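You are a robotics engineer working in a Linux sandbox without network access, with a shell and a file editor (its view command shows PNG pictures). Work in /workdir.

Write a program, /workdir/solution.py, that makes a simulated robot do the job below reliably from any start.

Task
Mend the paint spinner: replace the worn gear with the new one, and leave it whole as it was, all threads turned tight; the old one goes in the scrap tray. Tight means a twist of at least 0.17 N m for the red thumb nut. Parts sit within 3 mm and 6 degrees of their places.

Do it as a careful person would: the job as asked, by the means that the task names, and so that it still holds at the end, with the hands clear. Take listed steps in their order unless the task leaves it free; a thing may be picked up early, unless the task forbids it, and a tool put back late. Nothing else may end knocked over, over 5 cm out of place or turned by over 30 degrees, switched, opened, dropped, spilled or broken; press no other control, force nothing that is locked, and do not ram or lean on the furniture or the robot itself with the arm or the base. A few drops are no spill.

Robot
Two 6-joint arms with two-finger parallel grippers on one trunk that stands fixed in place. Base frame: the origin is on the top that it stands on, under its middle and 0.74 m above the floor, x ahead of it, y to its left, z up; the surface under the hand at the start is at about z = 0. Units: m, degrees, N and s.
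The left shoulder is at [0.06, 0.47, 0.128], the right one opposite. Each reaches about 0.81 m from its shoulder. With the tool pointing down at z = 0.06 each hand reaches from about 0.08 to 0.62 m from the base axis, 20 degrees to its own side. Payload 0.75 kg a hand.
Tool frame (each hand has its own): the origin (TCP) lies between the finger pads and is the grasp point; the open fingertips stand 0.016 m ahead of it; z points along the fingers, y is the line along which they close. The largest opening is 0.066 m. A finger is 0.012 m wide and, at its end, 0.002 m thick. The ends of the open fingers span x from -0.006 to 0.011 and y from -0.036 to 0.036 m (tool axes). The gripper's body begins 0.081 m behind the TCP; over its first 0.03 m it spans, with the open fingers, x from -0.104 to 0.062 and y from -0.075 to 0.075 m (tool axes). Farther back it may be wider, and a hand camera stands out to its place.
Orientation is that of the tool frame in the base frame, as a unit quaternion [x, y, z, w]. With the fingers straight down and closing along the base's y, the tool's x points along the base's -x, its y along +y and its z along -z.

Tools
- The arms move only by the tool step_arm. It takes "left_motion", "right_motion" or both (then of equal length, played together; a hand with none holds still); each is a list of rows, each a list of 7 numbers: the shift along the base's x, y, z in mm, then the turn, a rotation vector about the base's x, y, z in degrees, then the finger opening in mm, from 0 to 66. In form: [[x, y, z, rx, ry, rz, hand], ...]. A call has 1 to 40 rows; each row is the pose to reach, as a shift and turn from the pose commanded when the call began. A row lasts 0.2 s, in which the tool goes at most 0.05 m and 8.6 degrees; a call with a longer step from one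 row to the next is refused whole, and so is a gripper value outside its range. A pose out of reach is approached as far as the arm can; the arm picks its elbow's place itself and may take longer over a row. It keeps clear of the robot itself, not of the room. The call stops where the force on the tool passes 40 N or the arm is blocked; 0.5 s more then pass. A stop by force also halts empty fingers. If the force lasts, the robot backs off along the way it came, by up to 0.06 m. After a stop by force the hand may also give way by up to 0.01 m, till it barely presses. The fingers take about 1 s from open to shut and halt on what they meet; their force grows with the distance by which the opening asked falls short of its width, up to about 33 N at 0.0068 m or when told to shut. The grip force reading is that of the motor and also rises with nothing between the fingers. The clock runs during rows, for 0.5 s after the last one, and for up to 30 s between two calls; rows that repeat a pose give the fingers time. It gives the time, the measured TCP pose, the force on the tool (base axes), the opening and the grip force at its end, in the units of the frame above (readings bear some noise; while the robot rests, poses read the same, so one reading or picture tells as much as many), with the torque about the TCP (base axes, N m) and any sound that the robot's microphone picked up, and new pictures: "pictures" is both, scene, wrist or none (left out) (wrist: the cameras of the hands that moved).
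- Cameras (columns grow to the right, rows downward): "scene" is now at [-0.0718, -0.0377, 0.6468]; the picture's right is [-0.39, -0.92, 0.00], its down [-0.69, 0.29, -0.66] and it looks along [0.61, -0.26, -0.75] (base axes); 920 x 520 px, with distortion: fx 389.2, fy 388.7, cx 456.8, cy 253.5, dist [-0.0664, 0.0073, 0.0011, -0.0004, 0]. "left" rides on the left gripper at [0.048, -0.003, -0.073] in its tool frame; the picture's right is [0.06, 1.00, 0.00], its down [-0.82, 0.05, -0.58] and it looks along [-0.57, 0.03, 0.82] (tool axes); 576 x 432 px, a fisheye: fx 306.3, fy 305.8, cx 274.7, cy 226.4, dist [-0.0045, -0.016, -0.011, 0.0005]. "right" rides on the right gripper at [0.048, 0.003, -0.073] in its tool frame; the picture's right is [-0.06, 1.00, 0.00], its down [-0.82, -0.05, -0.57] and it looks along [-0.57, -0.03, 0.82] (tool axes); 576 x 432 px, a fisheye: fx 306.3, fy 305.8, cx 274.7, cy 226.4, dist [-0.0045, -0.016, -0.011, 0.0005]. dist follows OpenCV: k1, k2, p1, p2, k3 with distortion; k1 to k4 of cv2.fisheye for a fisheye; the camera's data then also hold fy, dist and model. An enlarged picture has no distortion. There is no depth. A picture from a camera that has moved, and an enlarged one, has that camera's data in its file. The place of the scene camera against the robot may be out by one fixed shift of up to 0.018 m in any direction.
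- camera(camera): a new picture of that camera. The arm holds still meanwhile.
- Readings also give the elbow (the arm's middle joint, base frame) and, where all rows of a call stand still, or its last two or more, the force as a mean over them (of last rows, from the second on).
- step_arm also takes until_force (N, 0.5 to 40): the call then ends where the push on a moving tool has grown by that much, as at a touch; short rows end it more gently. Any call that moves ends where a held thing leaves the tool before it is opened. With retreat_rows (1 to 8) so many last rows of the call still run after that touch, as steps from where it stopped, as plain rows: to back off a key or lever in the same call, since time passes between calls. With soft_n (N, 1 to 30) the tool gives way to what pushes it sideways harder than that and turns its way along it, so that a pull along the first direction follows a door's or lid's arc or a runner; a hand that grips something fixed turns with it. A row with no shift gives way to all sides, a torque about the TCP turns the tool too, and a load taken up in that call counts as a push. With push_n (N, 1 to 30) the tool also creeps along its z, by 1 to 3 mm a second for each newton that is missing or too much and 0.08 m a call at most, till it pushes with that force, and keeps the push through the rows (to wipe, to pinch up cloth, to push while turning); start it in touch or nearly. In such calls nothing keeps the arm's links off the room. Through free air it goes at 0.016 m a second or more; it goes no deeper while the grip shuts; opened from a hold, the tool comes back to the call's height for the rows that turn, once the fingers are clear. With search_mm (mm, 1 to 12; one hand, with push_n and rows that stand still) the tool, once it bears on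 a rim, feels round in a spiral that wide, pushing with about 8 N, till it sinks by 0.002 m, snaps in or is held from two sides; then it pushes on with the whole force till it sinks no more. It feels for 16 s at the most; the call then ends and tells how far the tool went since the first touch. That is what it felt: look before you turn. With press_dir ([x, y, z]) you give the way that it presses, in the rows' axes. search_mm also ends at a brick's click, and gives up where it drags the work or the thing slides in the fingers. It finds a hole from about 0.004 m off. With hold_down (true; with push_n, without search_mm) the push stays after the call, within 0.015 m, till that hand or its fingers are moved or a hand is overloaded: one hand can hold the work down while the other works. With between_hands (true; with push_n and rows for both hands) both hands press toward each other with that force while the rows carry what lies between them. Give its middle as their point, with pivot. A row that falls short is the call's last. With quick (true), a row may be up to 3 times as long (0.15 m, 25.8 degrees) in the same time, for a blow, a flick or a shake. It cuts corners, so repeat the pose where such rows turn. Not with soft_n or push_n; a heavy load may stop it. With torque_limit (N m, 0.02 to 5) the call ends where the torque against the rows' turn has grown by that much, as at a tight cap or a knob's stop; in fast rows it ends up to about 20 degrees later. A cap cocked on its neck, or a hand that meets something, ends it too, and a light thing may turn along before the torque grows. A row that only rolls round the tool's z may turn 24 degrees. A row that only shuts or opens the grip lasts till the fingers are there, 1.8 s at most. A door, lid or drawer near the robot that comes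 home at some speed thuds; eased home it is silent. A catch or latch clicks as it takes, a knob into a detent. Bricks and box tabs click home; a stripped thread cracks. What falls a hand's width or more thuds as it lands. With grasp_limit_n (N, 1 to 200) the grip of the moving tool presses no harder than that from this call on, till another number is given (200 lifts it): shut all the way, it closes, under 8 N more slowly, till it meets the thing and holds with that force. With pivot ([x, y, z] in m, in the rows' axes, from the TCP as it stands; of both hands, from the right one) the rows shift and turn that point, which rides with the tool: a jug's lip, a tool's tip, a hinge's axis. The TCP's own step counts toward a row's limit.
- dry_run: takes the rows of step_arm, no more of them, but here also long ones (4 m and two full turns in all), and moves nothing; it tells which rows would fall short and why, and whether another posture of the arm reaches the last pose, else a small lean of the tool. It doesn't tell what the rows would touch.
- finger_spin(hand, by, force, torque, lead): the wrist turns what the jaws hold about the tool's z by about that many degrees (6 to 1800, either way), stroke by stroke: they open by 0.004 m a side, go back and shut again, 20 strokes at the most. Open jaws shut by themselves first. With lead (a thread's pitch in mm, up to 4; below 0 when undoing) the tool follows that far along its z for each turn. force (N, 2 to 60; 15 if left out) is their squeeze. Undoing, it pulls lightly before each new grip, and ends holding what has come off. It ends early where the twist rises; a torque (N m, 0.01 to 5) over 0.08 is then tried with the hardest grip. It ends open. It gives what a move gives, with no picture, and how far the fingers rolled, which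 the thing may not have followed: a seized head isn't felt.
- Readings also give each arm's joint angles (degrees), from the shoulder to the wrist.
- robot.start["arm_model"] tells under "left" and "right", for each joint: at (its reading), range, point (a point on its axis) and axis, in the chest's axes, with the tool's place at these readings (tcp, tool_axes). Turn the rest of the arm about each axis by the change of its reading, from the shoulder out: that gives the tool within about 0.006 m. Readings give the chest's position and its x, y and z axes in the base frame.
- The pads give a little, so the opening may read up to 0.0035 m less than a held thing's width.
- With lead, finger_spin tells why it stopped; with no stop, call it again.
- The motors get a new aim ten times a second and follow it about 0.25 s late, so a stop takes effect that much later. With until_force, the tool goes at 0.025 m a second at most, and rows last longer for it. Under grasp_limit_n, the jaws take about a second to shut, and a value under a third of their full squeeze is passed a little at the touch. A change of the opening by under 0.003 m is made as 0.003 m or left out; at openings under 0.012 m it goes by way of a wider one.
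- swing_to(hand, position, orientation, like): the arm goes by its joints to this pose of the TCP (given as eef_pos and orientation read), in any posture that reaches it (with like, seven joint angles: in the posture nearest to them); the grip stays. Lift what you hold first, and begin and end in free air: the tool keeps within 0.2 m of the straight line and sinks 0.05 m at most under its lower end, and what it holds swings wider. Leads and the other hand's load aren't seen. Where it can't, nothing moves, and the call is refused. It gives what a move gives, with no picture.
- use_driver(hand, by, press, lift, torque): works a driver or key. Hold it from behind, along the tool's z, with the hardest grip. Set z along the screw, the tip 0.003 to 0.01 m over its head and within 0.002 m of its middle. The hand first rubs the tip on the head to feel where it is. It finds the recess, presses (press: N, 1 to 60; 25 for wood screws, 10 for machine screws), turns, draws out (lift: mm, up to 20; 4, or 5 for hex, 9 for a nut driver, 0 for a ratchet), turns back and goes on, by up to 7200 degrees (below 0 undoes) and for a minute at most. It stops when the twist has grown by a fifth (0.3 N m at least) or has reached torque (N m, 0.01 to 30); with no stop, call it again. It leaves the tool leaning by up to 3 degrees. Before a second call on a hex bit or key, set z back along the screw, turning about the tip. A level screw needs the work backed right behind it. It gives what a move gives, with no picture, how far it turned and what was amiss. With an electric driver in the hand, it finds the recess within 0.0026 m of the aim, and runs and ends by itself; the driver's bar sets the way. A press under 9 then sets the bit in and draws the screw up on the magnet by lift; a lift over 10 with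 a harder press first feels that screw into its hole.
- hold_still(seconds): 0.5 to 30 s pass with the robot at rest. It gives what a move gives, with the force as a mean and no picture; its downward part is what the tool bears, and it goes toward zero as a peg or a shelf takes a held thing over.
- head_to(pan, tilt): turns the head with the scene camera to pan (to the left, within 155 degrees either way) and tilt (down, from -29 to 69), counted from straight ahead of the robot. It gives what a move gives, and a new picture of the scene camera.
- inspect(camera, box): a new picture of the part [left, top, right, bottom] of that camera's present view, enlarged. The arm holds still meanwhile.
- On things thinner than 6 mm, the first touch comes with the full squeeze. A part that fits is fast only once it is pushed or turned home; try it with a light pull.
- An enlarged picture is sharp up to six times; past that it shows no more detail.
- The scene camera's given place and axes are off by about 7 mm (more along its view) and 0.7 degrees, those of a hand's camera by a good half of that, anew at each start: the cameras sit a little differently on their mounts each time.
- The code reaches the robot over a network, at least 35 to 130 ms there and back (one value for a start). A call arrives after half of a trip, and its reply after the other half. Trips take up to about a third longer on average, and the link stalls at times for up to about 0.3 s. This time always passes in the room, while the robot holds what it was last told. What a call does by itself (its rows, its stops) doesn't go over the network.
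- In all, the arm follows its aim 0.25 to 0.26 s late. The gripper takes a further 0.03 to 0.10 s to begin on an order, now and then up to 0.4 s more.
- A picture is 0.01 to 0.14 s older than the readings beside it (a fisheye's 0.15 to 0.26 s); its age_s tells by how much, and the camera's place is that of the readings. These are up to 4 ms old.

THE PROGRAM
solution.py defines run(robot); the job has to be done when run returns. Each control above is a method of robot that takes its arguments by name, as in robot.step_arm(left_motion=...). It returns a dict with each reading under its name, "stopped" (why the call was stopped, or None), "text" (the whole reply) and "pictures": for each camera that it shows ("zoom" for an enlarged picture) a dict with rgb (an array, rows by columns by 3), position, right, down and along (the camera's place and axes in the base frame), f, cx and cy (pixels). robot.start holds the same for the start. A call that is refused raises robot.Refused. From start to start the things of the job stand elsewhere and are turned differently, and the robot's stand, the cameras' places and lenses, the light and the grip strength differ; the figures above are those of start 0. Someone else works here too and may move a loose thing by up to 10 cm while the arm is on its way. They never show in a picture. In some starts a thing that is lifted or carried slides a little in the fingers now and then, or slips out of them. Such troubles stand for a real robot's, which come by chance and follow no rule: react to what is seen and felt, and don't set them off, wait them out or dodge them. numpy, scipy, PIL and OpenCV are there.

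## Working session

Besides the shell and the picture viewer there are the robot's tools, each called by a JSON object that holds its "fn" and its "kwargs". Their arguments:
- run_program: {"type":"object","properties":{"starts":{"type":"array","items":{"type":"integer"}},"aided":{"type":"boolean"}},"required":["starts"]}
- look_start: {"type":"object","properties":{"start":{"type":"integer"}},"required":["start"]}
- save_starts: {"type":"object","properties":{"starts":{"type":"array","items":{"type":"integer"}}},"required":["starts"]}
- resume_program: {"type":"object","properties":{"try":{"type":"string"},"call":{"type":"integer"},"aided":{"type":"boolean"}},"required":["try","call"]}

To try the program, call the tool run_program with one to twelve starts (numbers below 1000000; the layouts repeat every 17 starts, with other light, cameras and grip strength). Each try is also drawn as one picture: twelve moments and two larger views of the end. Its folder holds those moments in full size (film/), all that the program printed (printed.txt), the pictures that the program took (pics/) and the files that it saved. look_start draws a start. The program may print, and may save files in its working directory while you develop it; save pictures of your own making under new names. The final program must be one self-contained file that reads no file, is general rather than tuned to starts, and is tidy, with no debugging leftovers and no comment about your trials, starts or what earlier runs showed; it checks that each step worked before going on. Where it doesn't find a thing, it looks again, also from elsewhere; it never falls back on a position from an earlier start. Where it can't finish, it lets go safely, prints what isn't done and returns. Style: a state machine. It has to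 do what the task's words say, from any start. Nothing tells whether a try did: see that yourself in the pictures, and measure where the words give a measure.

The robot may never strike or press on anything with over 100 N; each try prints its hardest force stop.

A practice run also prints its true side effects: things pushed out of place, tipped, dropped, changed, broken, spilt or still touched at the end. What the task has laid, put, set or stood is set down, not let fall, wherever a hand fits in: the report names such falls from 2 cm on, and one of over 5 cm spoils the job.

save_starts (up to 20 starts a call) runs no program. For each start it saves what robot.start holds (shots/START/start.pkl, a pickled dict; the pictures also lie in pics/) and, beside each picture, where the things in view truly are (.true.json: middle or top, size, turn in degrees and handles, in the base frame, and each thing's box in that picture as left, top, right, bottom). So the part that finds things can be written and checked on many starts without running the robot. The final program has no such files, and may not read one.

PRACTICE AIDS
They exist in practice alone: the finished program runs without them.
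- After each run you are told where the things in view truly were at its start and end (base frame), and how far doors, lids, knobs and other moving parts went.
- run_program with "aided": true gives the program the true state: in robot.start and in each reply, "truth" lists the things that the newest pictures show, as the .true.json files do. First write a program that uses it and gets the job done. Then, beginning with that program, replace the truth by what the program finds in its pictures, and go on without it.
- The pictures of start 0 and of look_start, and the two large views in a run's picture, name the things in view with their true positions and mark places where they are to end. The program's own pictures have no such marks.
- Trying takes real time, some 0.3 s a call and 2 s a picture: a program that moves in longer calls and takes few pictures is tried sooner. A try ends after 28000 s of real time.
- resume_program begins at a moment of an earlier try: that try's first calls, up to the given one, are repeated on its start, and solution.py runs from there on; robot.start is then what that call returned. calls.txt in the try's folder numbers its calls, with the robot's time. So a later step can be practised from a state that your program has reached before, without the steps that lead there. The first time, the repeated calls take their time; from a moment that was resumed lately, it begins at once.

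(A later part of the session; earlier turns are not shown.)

```bash
cd /workdir; sed -n 260,500p src/e_job.py; ls runs | tail -20; nproc
```

```text
    @property
    def marker(self):
        """The thing that shows where the spinner is."""
        return PLATTER if PLATTER in self.mounted else BASE

    def find_spinner(self):
        T = self.find(self.marker)
        self.clear = T[2, 3] - self.marker.seat[1] + 127
        return T

    def seat(self, thing):
        """The thing's place in the spinner."""
        return self.place[self.marker] @ pose(thing.seat[0], 0, thing.seat[1] - self.marker.seat[1])

    def nut_rise(self):
        """How far the nut stands above the platter's hub."""
        platter = self.measure(PLATTER, self.place[PLATTER])
        return (inv(platter) @ self.measure(NUT, self.place[NUT]))[2, 3] - PLATTER.height

    def slide(self, to):
        """Slides the whole spinner by the platter's hub."""
        arm, here = self.arm, self.place[PLATTER]
        shift = np.r_[to - here[:2, 3], 0]
        far = max(here, moved(here, shift), key=arm.reach)
        self.reach_for(PLATTER, moved(self.grasp_pose(PLATTER, far), (here - far)[:3, 3] + [0, 0, 2]), 2.5)
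        self.close_on(PLATTER, 25)
        self.hold = inv(arm.pose) @ self.place[PLATTER]
        for _ in range(5):
            left = to - (arm.pose @ self.hold)[:2, 3]
            if norm(left) < 8:
                break
            arm.press(moved(arm.goal, [*left, 0]), step=8)
        self.place[PLATTER] = arm.pose @ self.hold
        self.let_go()
        if norm(to - self.place[PLATTER][:2, 3]) > 14:
            raise Setback('the spinner does not slide')

    # finding

    def measure(self, thing, *guesses, view=None, spread=8):
        """Measures a thing near one of the guesses with the hand's camera, and notes its place."""
        view = view or self.arm.look(thing.hull(guesses[0], spread))
        if self.held not in (None, thing):
            view.hide(self.held.hull(self.arm.pose @ self.hold, 2))
        T = locate(view, thing, guesses, spread)
        if T is None:
            raise Setback(f'the {thing.name} is not where it should be')
        self.place[thing] = T
        return T

    def find(self, thing):
        """Brings the hand over a thing and measures it, looking around for it if need be."""
        for guess in self.guesses(thing):
            self.travel(self.grasp_pose(thing, guess))
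            try:
                return self.measure(thing, guess, spread=30)
            except Setback:
                continue
        raise Setback(f'the {thing.name} is nowhere to be seen')

    def guesses(self, thing):
        """Where the thing may be: its last place, then what the head sees, then what the hand sees from high up."""
        arm, last = self.arm, self.place[thing]
        yield last
        level = pose(*last[:3, 3], rz=heading(last[:3, 0]))
        arm.move(self.rest())
        x, y = last[:2, 3] - self.POLE
        view = View(self.robot.head_to(pan=heading([x, y]), tilt=min(65, heading([np.hypot(x, y), 650])))['pictures']['scene'])
        view.pose = moved(view.pose, self.scene_shift)
        yield from spot(view, thing, level, 160)
        for yaw in arm.bearing(last) + np.array([180, 90, 270]):
            arm.move(arm.leaned(down(*last[:2, 3], 230, yaw) @ pose(x=110)))
            yield from spot(arm.look(), thing, level, 160, count=2)

    def over_board(self, places):
        """How far inside the board's rim these places lie."""
        local = apply(inv(self.board), np.c_[places, np.zeros(len(places))])
        return (abs(BOARD_RIM[:, :2]).max(0) - abs(local[:, :2])).min(1)

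    def free_place(self, thing):
        """A flat spot near the spinner with room for the thing, and none that a big part will need."""
        places, shoulder = level_grid(400, 10)[:, :2] + [250, -150], self.arm.shoulder[:2]
        on_board = self.over_board(places) > 0
        detour = norm(places - self.place[self.marker][:2, 3], axis=1)
        taken = [disc for other, T in self.place.items() if other is not thing for disc in other.discs(T)]
        taken += [(self.POLE, 70), (shoulder, 110)]

        def merit(part, yaw):
            room = [norm(places - shoulder, axis=1) - 190, 520 - norm(places - shoulder, axis=1)]
            for offset, radius in part.discs(pose(rz=yaw)):
                at = places + offset
                room += [np.where(on_board, 35 + self.over_board(at), 15 - self.over_board(at)) - radius,
                         at[:, 0] + 70 - radius, 500 - at[:, 0] - radius, at[:, 1] + 590 - radius]
                room += [norm(at - middle, axis=1) - size - radius for middle, size in taken]
            return np.minimum(np.min(room, 0), 40) - .03 * detour

        for part in [big for big in (PLATTER, BRIDGE) if big in self.mounted] + [thing]:
            yaw = max(-90, 180, key=lambda turn: merit(part, turn).max())
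            best = merit(part, yaw).argmax()
            T = pose(*places[best], self.clear - 127 - 8 * (not on_board[best]), rz=yaw)
            taken += part.discs(T)
        return T

    # handling

    def rest(self):
        return down(*self.arm.shoulder[:2] + [230, 10], 230, 180)

    def grasp_pose(self, thing, T, roll=0):
        """The tool's pose that holds the thing at T: along the thing's x, or with the last joint at this roll."""
        arm = self.arm
        pads = T @ pose(z=thing.tips + 4)
        if thing in (PLATTER, NUT) or thing.period < 180 and thing not in self.mounted:
            pads = facing(pads, arm.bearing(T) + 180 - roll)
        pads = raised(arm.leaned(raised(pads @ pose(rx=180), 30)), -30)
        return pads @ pose(-thing.aside, 0, -12)

    def above(self, T):
        return self.arm.leaned(T @ pose(z=min(0, T[2, 3] - self.clear)))

    def rise(self, step=20):
        goal = self.arm.goal
        if goal[2, 3] < self.clear - 10:
            self.arm.move(self.arm.leaned(raised(goal, self.clear - goal[2, 3])), step=step)

    def travel(self, T):
        """Goes over everything to a pose above T."""
        self.rise()
        self.arm.move(self.above(T))

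    def home_in(self, T, look_again, height, leeway, lever=0):
        """Comes to rest where the shoulder alone will lower the tool into T, which look_again measures anew."""
        arm = self.arm

        def miss():
            off = gap(T, arm.swung(arm.pose, T[2, 3] - arm.pose[2, 3]))
            return max(norm(off[:2]) + lever * np.radians(abs(off[5])) / 2, norm(off[3:5]) * leeway)

        for attempt in range(16):
            arm.settle(arm.swung(T, height))
            enough = leeway * (1 + attempt / 15)
            if attempt == 0 or miss() < enough:
                T = look_again()
                if miss() < enough:
                    return T
        raise Setback('the hand does not come to rest on its mark')

    def reach_for(self, thing, G, leeway):
        """Brings the open fingers round the thing, into the pose G."""
        arm = self.arm
        if thing not in self.place:
            self.place[thing] = self.seat(thing)
        offset = inv(self.place[thing]) @ G
        arm.opening = thing.width + 22
        self.travel(G)
        G = self.home_in(G, lambda: self.measure(thing, self.place[thing]) @ offset, thing.height - thing.tips + 6, leeway)
        for _ in range(3):
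            if arm.pose[2, 3] > G[2, 3] + 1 and arm.pose[2, 3] < arm.goal[2, 3] + 5:
                arm.press(arm.swung(arm.goal, G[2, 3] + .5 - arm.pose[2, 3]), step=6)
        if arm.pose[2, 3] > G[2, 3] + 3:
            raise Setback(f'the fingers do not get round the {thing.name}')
        arm.relax()

    def close_on(self, thing, force=20):
        self.arm.grip(0, force)
        if not -3 < self.arm.width - thing.width < 2:
            raise Setback(f'the fingers have not got the {thing.name}')

    def feel_hold(self):
        if self.arm.width < self.held.width - 4:
            raise Setback(f'the {self.held.name} has slipped out')

    def check_hold(self):
        """Measures how the thing sits in the fingers; it may have tipped about the line between them."""
        thing, arm = self.held, self.arm
        self.feel_hold()
        last, pads = self.place[thing], pose(2.5, 0, 12)
        tipped = [arm.pose @ pads @ pose(ry=pitch) @ inv(pads) @ self.hold for pitch in (0, 9, -9, 18, -18, 27, -27)]
        hold = inv(arm.pose) @ self.measure(thing, *tipped)
        turn = heading(hold[:3, 0])
        self.place[thing], self.hold = last, hold @ pose(rz=turn - wrap(turn, thing.period))

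    def bed(self, seat):
        """Takes the held part down its pin, rocking it where teeth or posts hold it up."""
        thing, arm = self.held, self.arm
        before, stalls = np.inf, 0
        while stalls < 6:
            height = (inv(seat) @ arm.pose @ self.hold)[2, 3]
            stalls = stalls + 1 if height > before - 1.5 else 0
            if height < (2.5 if stalls else .5):
                return
            rock = np.degrees(2 / thing.radius) * (-1) ** stalls * (stalls > 0)
            arm.press(seat @ pose(z=max(height - 10, -5), rz=rock) @ inv(self.hold))
            before = min(before, height)
        raise Setback(f'the {thing.name} does not come down on its seat')

    def lay_down(self, place):
        """Carries the held thing to this place and lowers it until it is borne."""
        thing, arm = self.held, self.arm
        self.travel(place @ inv(self.hold))
        with suppress(Setback):
            self.check_hold()
        self.feel_hold()
        T = place @ inv(self.hold)
        arm.move(raised(T, 9))
        for height in range(5, -22, -3):
            before = arm.pose[2, 3]
            arm.press(raised(T, height))
            if before - arm.pose[2, 3] < 1.3 and arm.pose[2, 3] - arm.goal[2, 3] > 3.5:
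                return self.let_go()
        raise Setback(f'nothing bears the {thing.name}')

    def let_go(self):
        arm = self.arm
        arm.relax()
        if self.held:
            self.place[self.held], self.held = arm.pose @ self.hold, None
        arm.grip(min(66, arm.width + 22))
        self.rise()

    def regrip(self):
        """Has the held part laid down and taken afresh."""
        self.plan.insert(0, (self.held, State.PARK))
        return State.PARK

    def next_part(self):
        self.plan.pop(0)
        return State.PICK if self.plan else State.SCREW_ON


def run(robot):
    Job(robot).run()
011_start6
012_start0
012_start6
013_start0
013_start6
014_start0
015_start0
016_start0
017_start0
017_start3
017_start7
017_start9
018_start0
018_start7
019_start0
019_start1
019_start2
019_start5
019_start7
019_start8
2
```

```bash
cd /workdir; ls runs/019_start5 | head -20; sed -n '/STATE SCREW_ON/,$p' runs/019_start5/printed.txt | cut -c1-200 | head -120
```

```text
calls.txt
ck0000.pkl
ck0003.pkl
ck0021.pkl
ck0023.pkl
ck0077.pkl
ck0092.pkl
ck0103.pkl
ck0115.pkl
ck0126.pkl
ck0138.pkl
ck0149.pkl
ck0168.pkl
ck0180.pkl
ck0192.pkl
ck0207.pkl
ck0220.pkl
ck0247.pkl
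ck0260.pkl
ck0288.pkl
[381 551s] STATE SCREW_ON  real 1336
[382 556s]     move [317.5 -58.2 133.2] e [-0.28  0.36 -0.84 -0.29  0.21 -0.29] w 45.4 F [1.1, 2.7, 0.0]
[383 556s]   see platter m 0.99 [317.2 -59.6  57.6] tilt [-0.2 -0.1] yaw -40.7 d [0.8 1.2 0. ] 0.1s
[384 557s]     move [317.3 -59.9 133.2] e [ 0.55  0.6  -0.9   0.23 -0.33 -0.18] w 45.4 F [5.8, 7.8, 1.3]
[385 557s]   see red nut m 0.92 [316.4 -60.4  83.8] tilt [0.  0.3] yaw -40.1 d [-0.5  0.2 -0.6] 0.2s
[387 564s]     move [316.7 -59.8 134.6] e [ 0.34  0.38  0.54  0.17 -0.12 -0.3 ] w 45.4 F [4.2, 5.9, 2.7]
[388 567s]     settle [315.4 -60.7 116.8] e [-1.32 -0.82 -2.96 -0.44  0.09 -0.02] w 45.4 F [-0.9, 0.3, -2.4]
[389 567s]   see red nut m 0.84 [316.5 -60.5  84.4] tilt [ 0.3 -0.2] yaw -40.3 d [ 0.1 -0.   0.7] 0.3s
[390 570s]     settle [315.  -60.2 118.9] e [-1.91 -0.2  -1.53 -0.28 -0.01  0.06] w 45.4 F [-0.7, -1.5, -1.8]
[391 573s]     settle [316.6 -58.6 120.5] e [-0.31  1.42  0.04  0.23 -0.1   0.1 ] w 45.4 F [1.4, 1.7, -0.4]
[392 576s]     settle [317.3 -60.2 121.7] e [ 0.38 -0.17  1.26 -0.13 -0.09 -0.04] w 45.4 F [0.0, -0.6, -1.9]
[393 576s]   see red nut m 0.85 [316.4 -60.4  84.1] tilt [ 0.3 -0. ] yaw -40.1 d [-0.1  0.1 -0.3] 0.3s
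[394 578s]     press [316.9 -59.6 104.3] e [ 0.3   0.95  1.78  0.32  0.04 -0.05] w 45.4 F [-1.6, -1.8, 1.7]
[395 578s]     press [316.9 -59.9 103.8] e [ 0.32  0.68  1.92  0.28 -0.04 -0.05] w 45.4 F [-2.1, -2.7, 1.1]
[397 579s]   see platter m 1.00 [316.5 -60.3  57.9] tilt [ 0.  -0.1] yaw -40.8 d [-0.7 -0.8  0.3] 0.1s
[398 579s]   see red nut m 0.74 [316.6 -60.3  84.2] tilt [ 0.1 -0.1] yaw -40.1 d [0.2 0.1 0.1] 0.3s
[399 582s]     grip [316.9 -60.4 104. ] e [-0.   -0.49  0.21 -0.03  0.11  0.  ] w 23.0 F [0.1, -0.1, -0.3] q7 -160.2 wound -0.074 tw 0.02
[400 586s]     roll [316.9 -60.  103.3] e [ 0.03 -0.11  3.4   0.06  0.13  0.76] w 23.0 F [1.7, 3.0, 1.1] q7 159.1 wound 0.012 tw -0.05
[401 586s]     grip [318.1 -58.4 103.2] e [ 1.23  1.49  3.36  0.67 -0.11  0.18] w 33.9 F [2.4, 4.3, 0.9] q7 159.6 wound -0.041 tw -0.08
[402 590s]     roll [316.5 -60.9 102.9] e [-0.4  -0.99  0.02 -0.11  0.33 -0.6 ] w 33.9 F [-3.2, -4.9, -3.0] q7 -159.5 wound -0.131 tw 0.03
[403 590s]   see platter m 1.00 [316.1 -60.8  57.4] tilt [0.1 0. ] yaw -38.5 d [-0.4 -0.5 -0.4] 0.2s
[404 590s]   see red nut m 0.74 [316.8 -60.2  83.5] tilt [ 0.3 -0.7] yaw -35.8 d [ 0.2  0.1 -0.7] 0.3s
[405 592s]     grip [316.5 -60.8 103.3] e [-0.4  -0.89  0.42 -0.1   0.33 -0.24] w 23.0 F [-3.7, -4.5, -0.6] q7 -159.9 wound -0.092 tw 0.01
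[406 595s]     roll [317.  -61.1 102.4] e [ 0.13 -1.21  3.4  -0.02  0.22  0.35] w 22.7 F [0.9, 2.0, 3.6] q7 159.4 wound -0.022 tw -0.16
[407 596s]     grip [317.6 -59.9 102.5] e [ 0.73 -0.01  3.48  0.37  0.09  0.1 ] w 33.6 F [-1.8, -2.7, -1.6] q7 159.6 wound -0.045 tw -0.07
[408 600s]     roll [317.3 -61.3 102.9] e [ 0.41 -1.39  0.89  0.06  0.14 -0.97] w 33.6 F [-2.4, -3.3, -2.4] q7 -159.2 wound -0.164 tw 0.11
[409 600s]   see platter m 1.00 [316.7 -60.2  57.7] tilt [-0.  -0.1] yaw -39.0 d [0.5 0.7 0.3] 0.2s
[410 600s]   see red nut m 0.71 [316.8 -59.9  82.4] tilt [ 0.  -0.6] yaw -32.3 d [-0.   0.3 -1.1] 0.3s
[411 602s]     grip [317.2 -60.4 103.1] e [ 0.31 -0.5   1.09  0.07  0.14 -0.24] w 23.0 F [2.0, 3.0, 0.9] q7 -159.9 wound -0.091 tw 0.03
[412 605s]     roll [317.1 -60.2 102.6] e [ 0.22 -0.31  1.47  0.12  0.04  0.6 ] w 22.7 F [-0.8, -1.2, 0.5] q7 159.3 wound -0.005 tw -0.09
[413 606s]     grip [316.7 -60.8 102.7] e [-0.18 -0.9   1.59 -0.02  0.22  0.03] w 33.6 F [-4.0, -6.3, -2.6] q7 159.8 wound -0.063 tw -0.09
[414 609s]     roll [317.2 -60.8 103.1] e [ 0.32 -0.91  1.97 -0.01 -0.   -0.72] w 33.6 F [-1.8, -3.2, -1.2] q7 -159.4 wound -0.153 tw 0.09
[415 609s]   see platter m 1.00 [317.2 -60.6  57.7] tilt [-0.2 -0. ] yaw -38.2 d [ 0.5 -0.4 -0. ] 0.1s
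[416 609s]   see red nut m 0.70 [316.7 -60.3  81.6] tilt [ 0.  -0.4] yaw -26.9 d [-0.1 -0.4 -0.8] 0.3s
[417 612s]     grip [318.3 -59.5 103.1] e [ 1.42  0.39  2.03  0.32 -0.26 -0.14] w 23.0 F [-1.5, -0.9, -0.7] q7 -159.9 wound -0.089 tw 0.02
[418 615s]     roll [317.4 -58.8 102.7] e [ 0.53  1.08  2.53  0.42 -0.16  0.34] w 22.7 F [0.6, 0.8, -0.5] q7 159.6 wound -0.040 tw -0.12
[419 616s]     grip [317.4 -58.8 102.7] e [ 0.53  1.08  2.53  0.41 -0.16  0.09] w 33.6 F [2.7, 3.0, -0.8] q7 159.9 wound -0.068 tw -0.07
[420 619s]     roll [316.4 -60.1 103. ] e [-0.48 -0.21  2.77  0.18  0.18 -0.61] w 33.6 F [-4.5, -5.6, -1.6] q7 -159.5 wound -0.137 tw 0.06
[421 619s]   see platter m 1.00 [316.7 -60.2  57.4] tilt [-0.  -0.1] yaw -38.7 d [-0.4  0.4 -0.3] 0.1s
[422 619s]   see red nut m 0.75 [317.  -60.   80.5] tilt [ 0.3 -0.6] yaw -23.0 d [ 0.2  0.3 -1.1] 0.3s
[423 622s]     grip [317.4 -60.2 103.1] e [ 0.52 -0.31  2.86  0.22  0.07 -0.14] w 23.0 F [-2.8, -4.9, -0.8] q7 -160.0 wound -0.078 tw -0.00
[424 625s]     roll [317.2 -59.3 102.4] e [ 0.34  0.58  3.13  0.35 -0.07  0.51] w 22.7 F [1.3, 2.7, 2.5] q7 159.4 wound -0.018 tw -0.05
[425 626s]     grip [317.2 -59.3 102.6] e [0.33 0.59 3.24 0.37 0.09 0.03] w 33.6 F [-0.3, -0.3, -0.7] q7 159.8 wound -0.061 tw -0.05
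[426 630s]     roll [316.6 -60.4 102.4] e [-0.27 -0.52  3.05  0.06  0.14 -0.72] w 33.6 F [-3.4, -5.2, -2.2] q7 -159.4 wound -0.150 tw 0.06
[427 630s]   see platter m 1.00 [316.3 -61.   57.4] tilt [0.1 0.1] yaw -38.6 d [-0.5 -0.8 -0. ] 0.1s
[428 630s]   see red nut m 0.72 [316.8 -60.3  79.5] tilt [0.4 0.1] yaw -16.8 d [-0.1 -0.3 -1.1] 0.2s
[429 632s]     grip [318.1 -59.5 102.6] e [ 1.23  0.38  3.32  0.4  -0.12 -0.14] w 23.0 F [-0.1, -0.4, 0.0] q7 -160.0 wound -0.079 tw 0.00
[430 635s]     roll [317.2 -58.7 101.7] e [ 0.34  1.18  3.32  0.6  -0.03  0.5 ] w 22.7 F [-0.1, -0.8, -0.3] q7 159.3 wound -0.010 tw -0.11
[431 636s]     grip [317.1 -59.3 101.7] e [ 0.24  0.58  3.32  0.43 -0.   -0.07] w 33.6 F [-1.7, -2.5, -1.3] q7 159.9 wound -0.075 tw -0.00
[432 639s]     roll [317.  -59.9 101.7] e [ 0.14 -0.03  3.23  0.21  0.07 -0.5 ] w 33.6 F [-1.0, -1.1, 0.1] q7 -159.6 wound -0.124 tw 0.09
[433 639s]   see platter m 1.00 [316.9 -60.   57.4] tilt [-0.  -0.1] yaw -40.4 d [ 0.6  1.  -0. ] 0.2s
[434 639s]   see red nut m 0.72 [317.3 -59.8  79. ] tilt [ 0.3 -0.4] yaw -12.2 d [ 0.4  0.4 -0.5] 0.2s
[435 642s]     grip [318.3 -59.5 101.7] e [ 1.44  0.38  3.31  0.4  -0.12 -0.14] w 22.7 F [2.1, 2.4, 2.4] q7 -160.0 wound -0.077 tw -0.02
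[436 645s]     roll [317.4 -56.1 101.7] e [ 0.57  3.75  4.15  1.1  -0.51  0.33] w 22.4 F [-2.1, -4.0, -0.4] q7 159.7 wound -0.053 tw -0.14
[437 646s]     grip [316.6 -58.  102. ] e [-0.24  1.86  4.49  0.67 -0.12  0.34] w 34.4 F [0.7, 0.1, 1.5] q7 159.6 wound -0.042 tw -0.05
[438 650s]     roll [316.6 -58.5 101.8] e [-0.25  1.36  4.3   0.61 -0.05 -0.36] w 34.4 F [-0.3, 0.4, -0.8] q7 -159.7 wound -0.115 tw 0.08
[439 650s]   see platter m 1.00 [316.6 -60.2  57.5] tilt [-0.  -0.1] yaw -40.2 d [-0.2 -0.2  0.1] 0.1s
[440 650s]   see red nut m 0.71 [316.7 -60.2  77.9] tilt [ 0.3 -0.2] yaw -14.4 d [-0.6 -0.4 -1.1] 0.3s
[441 652s]     grip [317.6 -60.  101.6] e [ 0.74 -0.13  4.11  0.36 -0.01 -0.14] w 24.6 F [0.6, 1.1, 1.2] q7 -160.0 wound -0.076 tw 0.02
[442 655s] !! step_arm stopped in row 8 (right hand): the held thing left the tool; the commanded pose is now the measured one [] {}
[443 656s]     roll [316.2 -69.6 112.3] e [-0.61 -1.3   1.88  0.2  -0.16  0.12] w 0.0 F [-0.6, -0.2, -4.8] q7 8.3 wound -0.108 tw 0.08
SCREW_ON: the arm stopped short (stopped in row 8 (right hand): the held thing left the tool; the commanded pose is now the measured one)
[443 656s] STATE RECOVER  real 1624
[445 658s]     grip [316.9 -68.2 113.3] e [0.7  1.31 0.99 0.36 0.03 0.  ] w 22.1 F [2.9, 4.9, 0.4] q7 8.1 wound -0.069 tw 0.05
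[446 659s]     move [315.9 -69.2 136.6] e [-0.34  0.34  2.52  0.58  0.13  0.06] w 22.1 F [0.9, 3.7, 0.8]
[446 659s] STATE SCREW_ON  real 1628
[447 660s]     move [319.4 -59.  134.2] e [ 1.48 -0.77  0.14  0.2   0.06 -0.21] w 22.1 F [3.0, 5.8, 1.2]
[448 660s]   see platter m 1.00 [317.2 -55.9  57.3] tilt [-0.1  0.1] yaw -42.3 d [ 0.6  4.3 -0.2] 0.2s
[449 662s]     move [317.1 -60.4 135.8] e [ 0.17  0.06  2.02  0.62  0.16 -0.05] w 22.1 F [-0.3, -0.4, -0.5]
[450 662s]   see red nut m 0.84 [317.1 -56.1  77.7] tilt [-0.1 -0. ] yaw -16.1 d [ 0.4  4.1 -0.2] 0.5s
[452 669s]     move [318.6 -55.9 134.6] e [ 1.67  0.25  0.77  0.28 -0.11 -0.17] w 45.9 F [5.8, 9.5, 1.8]
[453 672s]     settle [317.6 -54.4 113.8] e [ 0.14  1.11  0.07  0.44 -0.04  0.03] w 45.9 F [6.5, 10.5, 1.1]
[454 672s]   see red nut m 0.83 [317.3 -55.8  78.2] tilt [ 0.2 -0.3] yaw -16.3 d [0.3 0.4 0.5] 0.3s
[455 673s]     press [316.4 -57.9  96.8] e [-0.69 -1.77 -0.93 -0.33  0.38 -0.24] w 45.9 F [-4.3, -7.3, -0.7]
[457 674s]   see platter m 1.00 [317.2 -56.1  57.6] tilt [0.1 0. ] yaw -42.3 d [-0.  -0.2  0.2] 0.2s
[458 674s]   see red nut m 0.76 [317.6 -55.8  78.1] tilt [0.2 0.3] yaw -15.9 d [ 0.2 -0.  -0.1] 0.2s
[459 677s]     grip [315.5 -57.5  96.8] e [-0.9   0.4   0.01  0.08  0.14  0.11] w 24.4 F [-0.9, -0.2, -0.7] q7 -160.0 wound -0.065 tw 0.13
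[460 680s] !! step_arm stopped in row 8 (right hand): the held thing left the tool; the commanded pose is now the measured one [] {}
[461 680s]     roll [332.3 -59.2 107.7] e [ 0.99  0.11  1.08  0.19 -0.17  0.27] w 0.0 F [-0.1, 0.6, -4.1] q7 13.0 wound -0.077 tw 0.05
SCREW_ON: the arm stopped short (stopped in row 8 (right hand): the held thing left the tool; the commanded pose is now the measured one)
[461 680s] STATE RECOVER  real 1675
[463 682s]     grip [333.  -59.6 110.2] e [ 0.69 -0.49  2.49  0.15 -0.07 -0.1 ] w 22.1 F [2.1, 2.8, -0.9] q7 12.9 wound -0.074 tw -0.01
[464 684s]     move [331.3 -61.4 136.2] e [-0.95 -2.25  2.4   0.27 -0.01 -0.17] w 22.1 F [1.4, 2.1, -0.4]
[464 684s] STATE SCREW_ON  real 1679
[465 685s]     move [318.4 -57.7 134.9] e [-0.14 -3.69  1.04 -0.27  0.33 -0.14] w 22.1 F [-4.0, -7.5, -3.4]
[466 685s]   see platter m 0.99 [316.6 -73.3  57.9] tilt [0.  0.1] yaw -52.1 d [ -0.6 -17.2   0.3] 1.4s
[467 688s]     move [318.6 -57.5 136.5] e [ 0.84 -1.99  2.07  0.04  0.09 -0.12] w 22.1 F [1.1, 2.2, -0.6]
[468 688s]   see red nut m 0.94 [316.5 -73.1  77.9] tilt [0.  0.5] yaw -16.2 d [ -1.  -17.4  -0.1] 1.4s
[470 696s]     move [318.5 -74.  137.2] e [ 1.94 -1.45  2.84  0.02 -0.28 -0.46] w 45.9 F [3.4, 4.6, 0.4]
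[471 699s]     settle [318.4 -72.8 115. ] e [ 1.39 -0.52  1.03  0.11 -0.05 -0.41] w 45.9 F [5.8, 8.6, 0.5]
[472 699s]   see red nut m 0.80 [316.9 -72.6  78.5] tilt [-0.   0.1] yaw -16.0 d [0.3 0.5 0.6] 0.2s
[473 702s]     settle [317.2 -71.8 113.7] e [-0.09  0.11 -0.83 -0.01 -0.01  0.3 ] w 45.9 F [2.3, 5.9, -0.3]
[474 702s]   see red nut m 0.80 [316.7 -72.8  78.2] tilt [ 0.5 -0.2] yaw -16.4 d [-0.2 -0.2 -0.3] 0.3s
[475 704s]     press [316.2 -74.1  98.6] e [-0.71 -1.58  0.04 -0.22  0.18 -0.07] w 45.9 F [-3.1, -5.0, -0.3]
[476 704s]     press [316.2 -73.8  97.3] e [-0.68 -1.23 -0.39 -0.37  0.16 -0.07] w 45.9 F [-3.4, -5.1, 0.6]
[478 705s]   see platter m 1.00 [316.6 -73.   57.6] tilt [-0.  -0.1] yaw -52.2 d [ 0.1  0.3 -0.3] 0.1s
[479 705s]   see red nut m 0.72 [316.7 -72.9  78. ] tilt [ 0.6 -0.2] yaw -16.5 d [ 0.  -0.1 -0.1] 0.2s
[480 708s]     grip [315.2 -74.1  97.2] e [-1.   -0.3  -0.08 -0.18  0.19  0.  ] w 24.4 F [-1.1, -0.9, -0.3] q7 -160.1 wound -0.077 tw 0.01
[481 710s] !! step_arm stopped in row 9 (right hand): the held thing left the tool; the commanded pose is now the measured one [] {}
[482 711s]     roll [324.5 -73.2 104.4] e [-0.29  2.29  0.34  0.71 -0.42  0.27] w 0.0 F [3.5, 5.8, -6.3] q7 1.8 wound -0.099 tw 0.00
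SCREW_ON: the arm stopped short (stopped in row 9 (right hand): the held thing left the tool; the commanded pose is now the measured one)
[482 711s] STATE RECOVER  real 1743
[484 713s]     grip [325.7 -73.4 107.4] e [ 1.2  -0.29  2.98  0.21 -0.16 -0.2 ] w 22.1 F [5.5, 7.1, 2.0] q7 1.9 wound -0.080 tw -0.00
[485 714s]     move [324.6 -74.3 136.6] e [ 0.13 -1.13  2.2   0.27  0.02 -0.16] w 22.1 F [1.5, 1.3, 0.0]
[485 714s] STATE SCREW_ON  real 1749
[486 715s]     move [317.9 -72.  134.9] e [-0.05 -0.98  0.56  0.02  0.2  -0.02] w 22.1 F [1.9, 3.0, -0.9]
[487 715s]   see platter m 1.00 [313.3 -91.4  57.6] tilt [-0.1  0. ] yaw -66.4 d [ -3.3 -18.4   0. ] 1.3s
[488 718s]     move [317.5 -73.6 135.7] e [ 0.2  -0.54  1.53 -0.08 -0.14  0.09] w 22.1 F [2.4, 3.6, 1.0]
[489 718s]   see red nut m 0.94 [313.1 -91.4  78. ] tilt [-0.1  0.5] yaw -21.5 d [ -3.6 -18.5  -0. ] 1.2s
[491 726s]     move [312.3 -91.8 135.8] e [-0.63 -0.89  1.69  0.15 -0.03 -0.2 ] w 45.9 F [-0.7, 0.7, -1.4]
[492 729s]     settle [312.5 -91.9 113.3] e [-1.   -1.35 -0.73 -0.01  0.07 -0.18] w 45.9 F [3.3, 3.3, -0.2]
[493 729s]   see red nut m 0.83 [313.1 -91.4  78.5] tilt [0.2 0.3] yaw -21.4 d [ 0.  -0.1  0.5] 0.2s
[494 732s]     settle [312.6 -91.2 116.7] e [-1.06 -0.56  2.16 -0.05  0.09  0.07] w 45.9 F [-5.6, -7.6, -2.6]
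[495 735s]     settle [313.6 -89.  113.9] e [-0.04  1.62 -0.67  0.27 -0.18  0.17] w 45.9 F [3.5, 4.3, 0.3]
[496 738s]     settle [314.  -91.5 115. ] e [ 0.34 -0.84  0.47 -0.08  0.2  -0.29] w 45.9 F [-0.3, -0.3, -0.9]
[497 738s]   see red nut m 0.82 [313.1 -91.2  78.2] tilt [ 0.5 -0.2] yaw -21.7 d [ 0.   0.3 -0.3] 0.3s
[498 742s]     settle [313.3 -89.5 114. ] e [-0.47  1.02 -0.23  0.04  0.05  0.25] w 45.9 F [0.7, 0.7, -2.2]
[499 745s]     settle [314.8 -90.8 113.4] e [ 1.03 -0.27 -0.84 -0.03 -0.09 -0.01] w 45.9 F [2.7, 5.6, 0.0]
[500 748s]     settle [314.4 -92.1 113. ] e [ 0.63 -1.56 -1.22 -0.21  0.1  -0.12] w 45.9 F [0.6, 2.3, -2.2]
[501 750s]     settle [313.6 -92.4 115. ] e [-0.18 -1.86  0.78 -0.21  0.1  -0.37] w 45.9 F [-1.7, -3.4, -3.5]
```

```bash
cd /workdir; sed -n '/STATE UNSCREW/,/STATE PICK/p' runs/019_start5/printed.txt | cut -c1-200 | head -90; grep STATE runs/019_start5/printed.txt
```

```text
[23 33s] STATE UNSCREW red nut real 73
[24 35s]     move [318.4 -58.4 135.7] e [ 0.5  -0.27  1.6   0.17 -0.06 -0.2 ] w 66.1 F [-1.4, -3.9, -1.2]
[25 35s]   see platter m 0.99 [316.7 -60.3  57.4] tilt [-0.  0.] yaw -10.8 d [ 0.   0.1 -0.2] 0.2s
[27 41s]     move [316.3 -61.1 135. ] e [-0.29 -0.89  1.09  0.2  -0.08 -0.1 ] w 45.9 F [-1.6, -2.5, -2.1]
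[28 44s]     settle [316.8 -60.2 112. ] e [-0.26 -0.6  -1.45 -0.27 -0.1   0.29] w 45.9 F [-0.1, -0.1, -1.3]
[29 44s]   see red nut m 0.93 [316.4 -60.1  77.6] tilt [ 0.  -0.1] yaw -7.5 d [-0.2  0.2  0.2] 0.2s
[30 48s]     settle [316.1 -60.4 112.2] e [-0.77 -1.02 -1.41 -0.18  0.2   0.08] w 45.9 F [-1.6, -1.6, -3.7]
[31 51s]     settle [317.7 -59.  114.2] e [ 0.84  0.38  0.54  0.18 -0.24 -0.34] w 45.9 F [3.4, 5.8, 0.5]
[32 51s]   see red nut m 0.93 [316.7 -59.6  78. ] tilt [-0.1 -0.2] yaw -7.5 d [0.3 0.5 0.4] 0.3s
[33 52s]     press [316.6 -60.7  95.9] e [ 0.15 -0.65 -0.87 -0.18  0.13 -0.09] w 45.9 F [-4.0, -6.6, -0.4]
[35 53s]   see platter m 0.99 [316.7 -59.9  57.6] tilt [-0.  -0.1] yaw -10.8 d [0.  0.4 0.2] 0.2s
[36 53s]   see red nut m 0.91 [316.6 -60.1  77.8] tilt [-0.  -0.1] yaw -7.5 d [-0.1 -0.6 -0.2] 0.3s
[37 55s]     grip [316.8 -60.8  96.7] e [ 0.2 -0.1  0.8  0.   0.   0. ] w 23.5 F [3.5, 4.0, 2.8] q7 156.7 wound -0.081 tw 0.05
[38 58s]     roll [316.2 -60.6  97.7] e [-0.41  0.1   0.82  0.03  0.1  -0.95] w 23.2 F [-3.8, -7.2, -2.5] q7 -159.1 wound -0.187 tw 0.12
[39 59s]     grip [316.4 -60.3  97.7] e [-0.21  0.39  0.91  0.08 -0.01 -0.37] w 34.2 F [-0.1, -1.6, -1.3] q7 -159.6 wound -0.128 tw 0.06
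[40 63s]     roll [316.1 -60.5  98.2] e [-0.51  0.2   1.32 -0.    0.15  0.86] w 34.2 F [-1.3, -2.0, -1.1] q7 159.1 wound 0.012 tw -0.08
[41 63s]   see platter m 1.00 [316.5 -60.2  57.7] tilt [-0. -0.] yaw -12.5 d [-0.2 -0.3  0.1] 0.1s
[42 63s]   see red nut m 0.89 [316.6 -60.   78.9] tilt [ 0.  -0.2] yaw -11.1 d [-0.   0.1  1. ] 0.3s
[43 65s]     grip [317.2 -59.4  98.1] e [ 0.6   1.3   1.29  0.36 -0.14  0.21] w 22.7 F [1.0, 1.9, 0.5] q7 159.8 wound -0.059 tw -0.02
[44 68s]     roll [317.5 -60.1  98.8] e [ 0.89  0.6   1.1   0.25 -0.2  -0.95] w 22.4 F [-1.9, -3.1, 0.3] q7 -159.1 wound -0.186 tw 0.09
[45 69s]     grip [317.2 -60.4  98.8] e [ 0.58  0.3   1.12  0.08 -0.01 -0.36] w 33.6 F [-2.6, -3.7, -2.8] q7 -159.7 wound -0.118 tw 0.07
[46 72s]     roll [316.3 -60.2  99.1] e [-0.32  0.51  1.34  0.09  0.22  0.54] w 33.6 F [-2.0, -3.5, -2.7] q7 159.4 wound -0.016 tw -0.08
[47 72s]   see platter m 1.00 [316.4 -60.4  57.7] tilt [ 0. -0.] yaw -12.6 d [-0.1 -0.2 -0. ] 0.2s
[48 72s]   see red nut m 0.90 [316.7 -60.1  79.7] tilt [ 0.  -0.1] yaw -11.2 d [ 0.1 -0.1  0.9] 0.3s
[49 74s]     grip [317.  -59.2  99.4] e [ 0.39  1.5   1.7   0.36 -0.14  0.12] w 22.4 F [0.2, 1.0, 0.2] q7 159.9 wound -0.072 tw 0.04
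[50 78s]     roll [317.7 -59.5 100.2] e [ 1.08  1.2   1.61  0.25 -0.2  -0.72] w 22.4 F [1.9, 1.9, 0.1] q7 -159.3 wound -0.163 tw 0.08
[51 79s]     grip [317.7 -59.5 100.2] e [ 1.08  1.2   1.61  0.25 -0.19 -0.36] w 34.2 F [1.2, 1.4, -0.3] q7 -159.6 wound -0.123 tw 0.07
[52 82s]     roll [316.8 -59.8 100.4] e [0.18 0.91 1.83 0.23 0.04 0.86] w 34.2 F [2.3, 2.1, 0.1] q7 159.1 wound 0.017 tw -0.07
[53 82s]   see platter m 1.00 [316.9 -59.9  57.5] tilt [-0.1 -0.2] yaw -12.1 d [ 0.5  0.6 -0.1] 0.1s
[54 82s]   see red nut m 0.96 [316.7 -60.1  80.4] tilt [-0.1 -0.2] yaw -11.8 d [ 0.1 -0.   0.7] 0.2s
[55 84s]     grip [316.9 -59.4 100.4] e [ 0.29  1.3   1.82  0.29 -0.05  0.13] w 22.4 F [0.5, 1.1, 0.3] q7 159.8 wound -0.069 tw -0.01
[56 87s]     roll [317.2 -59.8 101.2] e [ 0.58  0.9   1.73  0.22 -0.08 -0.72] w 22.4 F [-1.3, -1.9, 0.2] q7 -159.3 wound -0.161 tw 0.09
[57 88s]     grip [317.2 -59.8 101.2] e [ 0.58  0.9   1.73  0.22 -0.08 -0.47] w 34.4 F [0.8, 2.4, -0.4] q7 -159.6 wound -0.133 tw 0.14
[58 92s]     roll [317.4 -59.3 101.8] e [ 0.78  1.4   2.31  0.44 -0.23  0.79] w 34.4 F [4.2, 6.4, 1.6] q7 159.2 wound 0.004 tw -0.06
[59 92s]   see platter m 1.00 [316.7 -59.9  57.6] tilt [-0.  -0.1] yaw -12.7 d [-0.2 -0.   0.1] 0.2s
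[60 92s]   see red nut m 0.95 [316.6 -60.1  81.3] tilt [ 0.  -0.1] yaw -13.8 d [-0.1  0.   0.9] 0.3s
[61 93s]     grip [317.  -58.4 101.9] e [ 0.39  2.3   2.41  0.59 -0.26  0.03] w 22.7 F [1.8, 2.6, 0.8] q7 160.0 wound -0.086 tw 0.05
[62 97s]     roll [318.3 -59.  102.6] e [ 1.68  1.7   2.21  0.54 -0.35 -0.94] w 22.4 F [0.6, 0.9, -2.7] q7 -159.1 wound -0.182 tw 0.13
[63 98s]     grip [317.7 -60.5 102.5] e [ 1.07  0.2   2.14  0.   -0.15 -0.46] w 34.4 F [-1.0, -2.5, -2.1] q7 -159.5 wound -0.134 tw 0.06
[64 101s]     roll [317.  -59.9 102.9] e [0.37 0.81 2.55 0.23 0.04 0.55] w 34.4 F [1.0, 3.3, 0.3] q7 159.4 wound -0.015 tw 0.00
[65 101s]   see platter m 1.00 [316.7 -60.2  57.4] tilt [-0. -0.] yaw -12.7 d [-0.  -0.3 -0.2] 0.2s
[66 101s]   see red nut m 0.96 [316.7 -60.1  81.9] tilt [-0.  -0.1] yaw -16.8 d [ 0.  -0.1  0.6] 0.3s
[67 103s]     grip [316.9 -59.9 103.1] e [ 0.27  0.82  2.66  0.15  0.13 -0.11] w 23.2 F [-0.7, -0.2, 1.0] q7 160.0 wound -0.087 tw -0.00
[68 107s]     roll [317.6 -59.4 103.7] e [ 0.97  1.31  2.44  0.47 -0.12 -0.57] w 22.4 F [1.4, 4.6, 1.4] q7 -159.5 wound -0.136 tw 0.06
[69 108s]     grip [317.9 -59.  103.4] e [ 1.27  1.7   2.12  0.55 -0.34 -0.1 ] w 34.4 F [3.8, 7.2, 1.7] q7 -159.9 wound -0.094 tw 0.09
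[70 111s]     roll [316.8 -60.1 103.9] e [ 0.17  0.61  2.66  0.14 -0.03  0.71] w 34.4 F [-1.6, -1.8, -1.8] q7 159.3 wound -0.006 tw -0.04
[71 111s]   see platter m 0.99 [316.1 -60.8  57.6] tilt [0.1 0.1] yaw -12.2 d [-0.5 -0.6  0.2] 0.1s
[72 111s]   see red nut m 0.95 [316.6 -60.1  83.2] tilt [-0.1 -0.1] yaw -12.9 d [-0.1  0.1  1.3] 0.3s
[73 113s]     grip [316.7 -60.4 104. ] e [0.07 0.31 2.77 0.06 0.06 0.14] w 23.0 F [-1.5, -5.2, 0.1] q7 159.8 wound -0.065 tw -0.02
[74 116s]     roll [317.2 -60.1 104.8] e [ 0.56  0.61  2.66  0.22 -0.08 -0.57] w 22.4 F [0.4, 1.3, 0.4] q7 -159.5 wound -0.142 tw 0.09
[75 117s]     grip [317.4 -59.6 104.8] e [ 0.76  1.11  2.66  0.33 -0.05 -0.46] w 34.4 F [1.6, 2.8, 0.7] q7 -159.6 wound -0.125 tw 0.11
[76 119s]     roll [316.8 -60.5 104.9] e [0.15 0.22 2.78 0.1  0.   0.27] w 34.4 F [-1.8, -2.6, -0.4] q7 -0.3 wound -0.051 tw -0.04
[77 121s]     move [315.7 -61.4 135.5] e [-0.9  -0.65  1.53  0.16  0.17 -0.05] w 34.4 F [-1.1, -3.5, -1.6]
[77 121s] STATE PICK red nut real 384
[0 0s] STATE SURVEY red nut real 0
[3 5s] STATE CALIBRATE red nut real 14
[21 30s] STATE DRAW_NEAR red nut real 67
[23 33s] STATE UNSCREW red nut real 73
[77 121s] STATE PICK red nut real 384
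[92 138s] STATE PARK red nut real 427
[103 150s] STATE PICK platter real 459
[115 165s] STATE PARK platter real 494
[126 177s] STATE PICK bridge real 520
[138 198s] STATE PARK bridge real 564
[149 213s] STATE PICK black gear real 605
[168 245s] STATE PARK black gear real 668
[180 258s] STATE PICK worn gear real 696
[192 276s] STATE SCRAP worn gear real 732
[207 292s] STATE PICK new gear real 772
[220 313s] STATE FIT new gear real 806
[247 356s] STATE PICK black gear real 922
[260 379s] STATE FIT black gear real 964
[288 415s] STATE PICK bridge real 1052
[298 434s] STATE FIT bridge real 1081
[316 456s] STATE PICK platter real 1143
[329 476s] STATE FIT platter real 1176
[346 503s] STATE PICK red nut real 1233
[360 527s] STATE FIT red nut real 1269
[381 551s] STATE SCREW_ON  real 1336
[443 656s] STATE RECOVER  real 1624
[446 659s] STATE SCREW_ON  real 1628
[461 680s] STATE RECOVER  real 1675
[464 684s] STATE SCREW_ON  real 1679
[482 711s] STATE RECOVER  real 1743
[485 714s] STATE SCREW_ON  real 1749
[512 766s] STATE RECOVER  real 1860
[515 769s] STATE SCREW_ON  real 1867
[532 798s] STATE GIVE_UP  real 1941
```

```bash
cd /workdir; grep -l finger_spin runs/*/calls.txt; for f in $(grep -l finger_spin runs/*/calls.txt); do echo $f; grep finger_spin $f | cut -c1-250 | head; done; grep -l torque_limit runs/*/calls.txt; sed -n '/STATE SCREW_ON  real 1749/,$p' runs/019_start5/printed.txt | cut -c1-200 | tail -60
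```

```text
runs/006_start0/calls.txt
runs/006_start0/calls.txt
22 130.3 s finger_spin
[485 714s] STATE SCREW_ON  real 1749
[486 715s]     move [317.9 -72.  134.9] e [-0.05 -0.98  0.56  0.02  0.2  -0.02] w 22.1 F [1.9, 3.0, -0.9]
[487 715s]   see platter m 1.00 [313.3 -91.4  57.6] tilt [-0.1  0. ] yaw -66.4 d [ -3.3 -18.4   0. ] 1.3s
[488 718s]     move [317.5 -73.6 135.7] e [ 0.2  -0.54  1.53 -0.08 -0.14  0.09] w 22.1 F [2.4, 3.6, 1.0]
[489 718s]   see red nut m 0.94 [313.1 -91.4  78. ] tilt [-0.1  0.5] yaw -21.5 d [ -3.6 -18.5  -0. ] 1.2s
[491 726s]     move [312.3 -91.8 135.8] e [-0.63 -0.89  1.69  0.15 -0.03 -0.2 ] w 45.9 F [-0.7, 0.7, -1.4]
[492 729s]     settle [312.5 -91.9 113.3] e [-1.   -1.35 -0.73 -0.01  0.07 -0.18] w 45.9 F [3.3, 3.3, -0.2]
[493 729s]   see red nut m 0.83 [313.1 -91.4  78.5] tilt [0.2 0.3] yaw -21.4 d [ 0.  -0.1  0.5] 0.2s
[494 732s]     settle [312.6 -91.2 116.7] e [-1.06 -0.56  2.16 -0.05  0.09  0.07] w 45.9 F [-5.6, -7.6, -2.6]
[495 735s]     settle [313.6 -89.  113.9] e [-0.04  1.62 -0.67  0.27 -0.18  0.17] w 45.9 F [3.5, 4.3, 0.3]
[496 738s]     settle [314.  -91.5 115. ] e [ 0.34 -0.84  0.47 -0.08  0.2  -0.29] w 45.9 F [-0.3, -0.3, -0.9]
[497 738s]   see red nut m 0.82 [313.1 -91.2  78.2] tilt [ 0.5 -0.2] yaw -21.7 d [ 0.   0.3 -0.3] 0.3s
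[498 742s]     settle [313.3 -89.5 114. ] e [-0.47  1.02 -0.23  0.04  0.05  0.25] w 45.9 F [0.7, 0.7, -2.2]
[499 745s]     settle [314.8 -90.8 113.4] e [ 1.03 -0.27 -0.84 -0.03 -0.09 -0.01] w 45.9 F [2.7, 5.6, 0.0]
[500 748s]     settle [314.4 -92.1 113. ] e [ 0.63 -1.56 -1.22 -0.21  0.1  -0.12] w 45.9 F [0.6, 2.3, -2.2]
[501 750s]     settle [313.6 -92.4 115. ] e [-0.18 -1.86  0.78 -0.21  0.1  -0.37] w 45.9 F [-1.7, -3.4, -3.5]
[502 754s]     settle [316.4 -87.9 117.9] e [ 2.63  2.63  3.61  0.68 -0.48  0.14] w 45.9 F [2.8, 3.9, 1.9]
[503 756s]     settle [312.9 -90.  112.5] e [-0.87  0.52 -1.72 -0.1   0.13 -0.12] w 45.9 F [2.5, 2.7, -1.1]
[504 756s]   see red nut m 0.83 [313.4 -91.   78.5] tilt [ 0.3 -0. ] yaw -21.5 d [0.3 0.2 0.3] 0.3s
[505 758s]     press [313.  -91.4 101.9] e [-0.39 -0.33  2.21  0.28 -0.27 -0.02] w 45.9 F [0.7, 1.0, 3.0]
[506 759s]     press [312.5 -92.   97.1] e [-0.75 -0.72  1.25 -0.03 -0.16 -0.02] w 45.9 F [-1.0, -0.7, 1.7]
[508 760s]   see platter m 1.00 [313.3 -91.1  57.8] tilt [-0.  -0.1] yaw -66.5 d [-0.   0.3  0.1] 0.2s
[509 760s]   see red nut m 0.74 [313.4 -91.   78.3] tilt [ 0.5 -0.1] yaw -21.7 d [ 0.  -0.  -0.2] 0.3s
[510 762s]     grip [312.  -92.4  97. ] e [-0.5  -0.39 -0.08 -0.06  0.22  0.  ] w 22.7 F [2.3, 5.0, -0.4] q7 -160.2 wound -0.076 tw -0.02
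[511 765s] !! step_arm stopped in row 9 (right hand): the held thing left the tool; the commanded pose is now the measured one [] {}
[512 766s]     roll [325.4 -97.6 103.9] e [-0.02 -1.09 -0.09 -0.36  0.05  0.01] w 3.1 F [0.0, 1.1, -5.2] q7 29.7 wound -0.127 tw 0.06
SCREW_ON: the arm stopped short (stopped in row 9 (right hand): the held thing left the tool; the commanded pose is now the measured one)
[512 766s] STATE RECOVER  real 1860
[514 768s]     grip [325.2 -97.6 105.9] e [-0.2   0.    2.    0.    0.    0.01] w 22.1 F [1.8, 2.7, 0.7] q7 29.7 wound -0.087 tw -0.06
[515 769s]     move [324.  -99.1 134.4] e [-1.47 -1.44  0.24 -0.14  0.22 -0.02] w 22.1 F [-2.7, -2.3, -2.4]
[515 769s] STATE SCREW_ON  real 1867
[516 771s]     move [314.  -89.6 133.5] e [-0.62 -0.43 -0.61 -0.03  0.06  0.15] w 22.1 F [2.2, 3.6, 0.4]
[517 771s]   see platter m 0.98 [ 307.3 -109.4   57.8] tilt [-0.  0.] yaw -79.7 d [ -6.  -18.3  -0. ] 1.4s
[518 774s]     move [312.6 -91.6 134.8] e [-1.34 -0.42  0.5  -0.14 -0.01  0.28] w 22.1 F [0.6, 0.8, 0.1]
[519 774s]   see red nut m 0.94 [ 307.4 -108.9   78. ] tilt [0.1 0.5] yaw -16.4 d [ -6.1 -17.9  -0.3] 1.4s
[521 782s]     move [ 307.3 -109.2  135.1] e [-0.17 -0.74  0.86 -0.06 -0.12  0.28] w 45.9 F [2.6, 2.4, 0.4]
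[522 785s]     settle [ 306.4 -109.   111.8] e [-1.5  -0.99 -2.17 -0.46  0.22  0.34] w 45.9 F [0.2, 0.6, -3.6]
[523 785s]   see red nut m 0.82 [ 307.6 -108.8   78.6] tilt [ 0.4 -0.4] yaw -16.7 d [0.2 0.1 0.6] 0.3s
[524 788s]     settle [ 308.1 -107.7  115.2] e [-0.08  0.59  0.58  0.25  0.    0.06] w 45.9 F [3.2, 6.1, 0.0]
[525 788s]   see red nut m 0.81 [ 307.5 -108.8   78.6] tilt [ 0.6 -0.2] yaw -16.7 d [-0.1  0.   0. ] 0.3s
[526 790s]     press [ 307.9 -110.1   96.7] e [ 0.19 -1.12 -0.86 -0.32  0.07  0.13] w 45.9 F [-4.5, -5.2, -0.7]
[528 790s]   see platter m 1.00 [ 307.7 -108.8   57.8] tilt [-0.1 -0.1] yaw -79.8 d [0.4 0.5 0.1] 0.2s
[529 790s]   see red nut m 0.72 [ 307.8 -108.9   78.5] tilt [0.3 0.2] yaw -16.3 d [ 0.3 -0.1 -0.2] 0.2s
[530 793s]     grip [ 306.7 -109.8   97.2] e [-1.2   0.3   0.52 -0.06  0.22  0.01] w 24.1 F [-3.5, -3.2, 0.0] q7 -160.3 wound -0.069 tw 0.06
[531 797s] !! step_arm stopped in row 14 (right hand): the held thing left the tool; the commanded pose is now the measured one [] {}
[532 798s]     roll [304.9 -98.7 106.4] e [-0.31  1.3   1.98  0.17 -0.16  0.42] w 0.0 F [0.6, -0.7, -4.9] q7 139.0 wound -0.074 tw -0.07
SCREW_ON: the arm stopped short (stopped in row 14 (right hand): the held thing left the tool; the commanded pose is now the measured one)
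[532 798s] STATE GIVE_UP  real 1941
[534 800s]     grip [304.7 -99.3 107.1] e [-0.2  -0.6   0.71 -0.08  0.08  0.  ] w 22.1 F [0.2, 0.7, -1.8] q7 139.0 wound -0.061 tw -0.02
[535 801s]     move [ 304.2 -100.1  136.1] e [-0.67 -1.35  1.79 -0.07  0.1  -0.24] w 22.1 F [-0.3, -0.6, -0.6]
[536 805s]     move [ 288.  -460.   229.7] e [-2.09 -0.12 -0.28 -0.12 -0.02 -0.35] w 22.1 F [-0.6, 0.5, -1.2]
Not done: tighten the nut.
```

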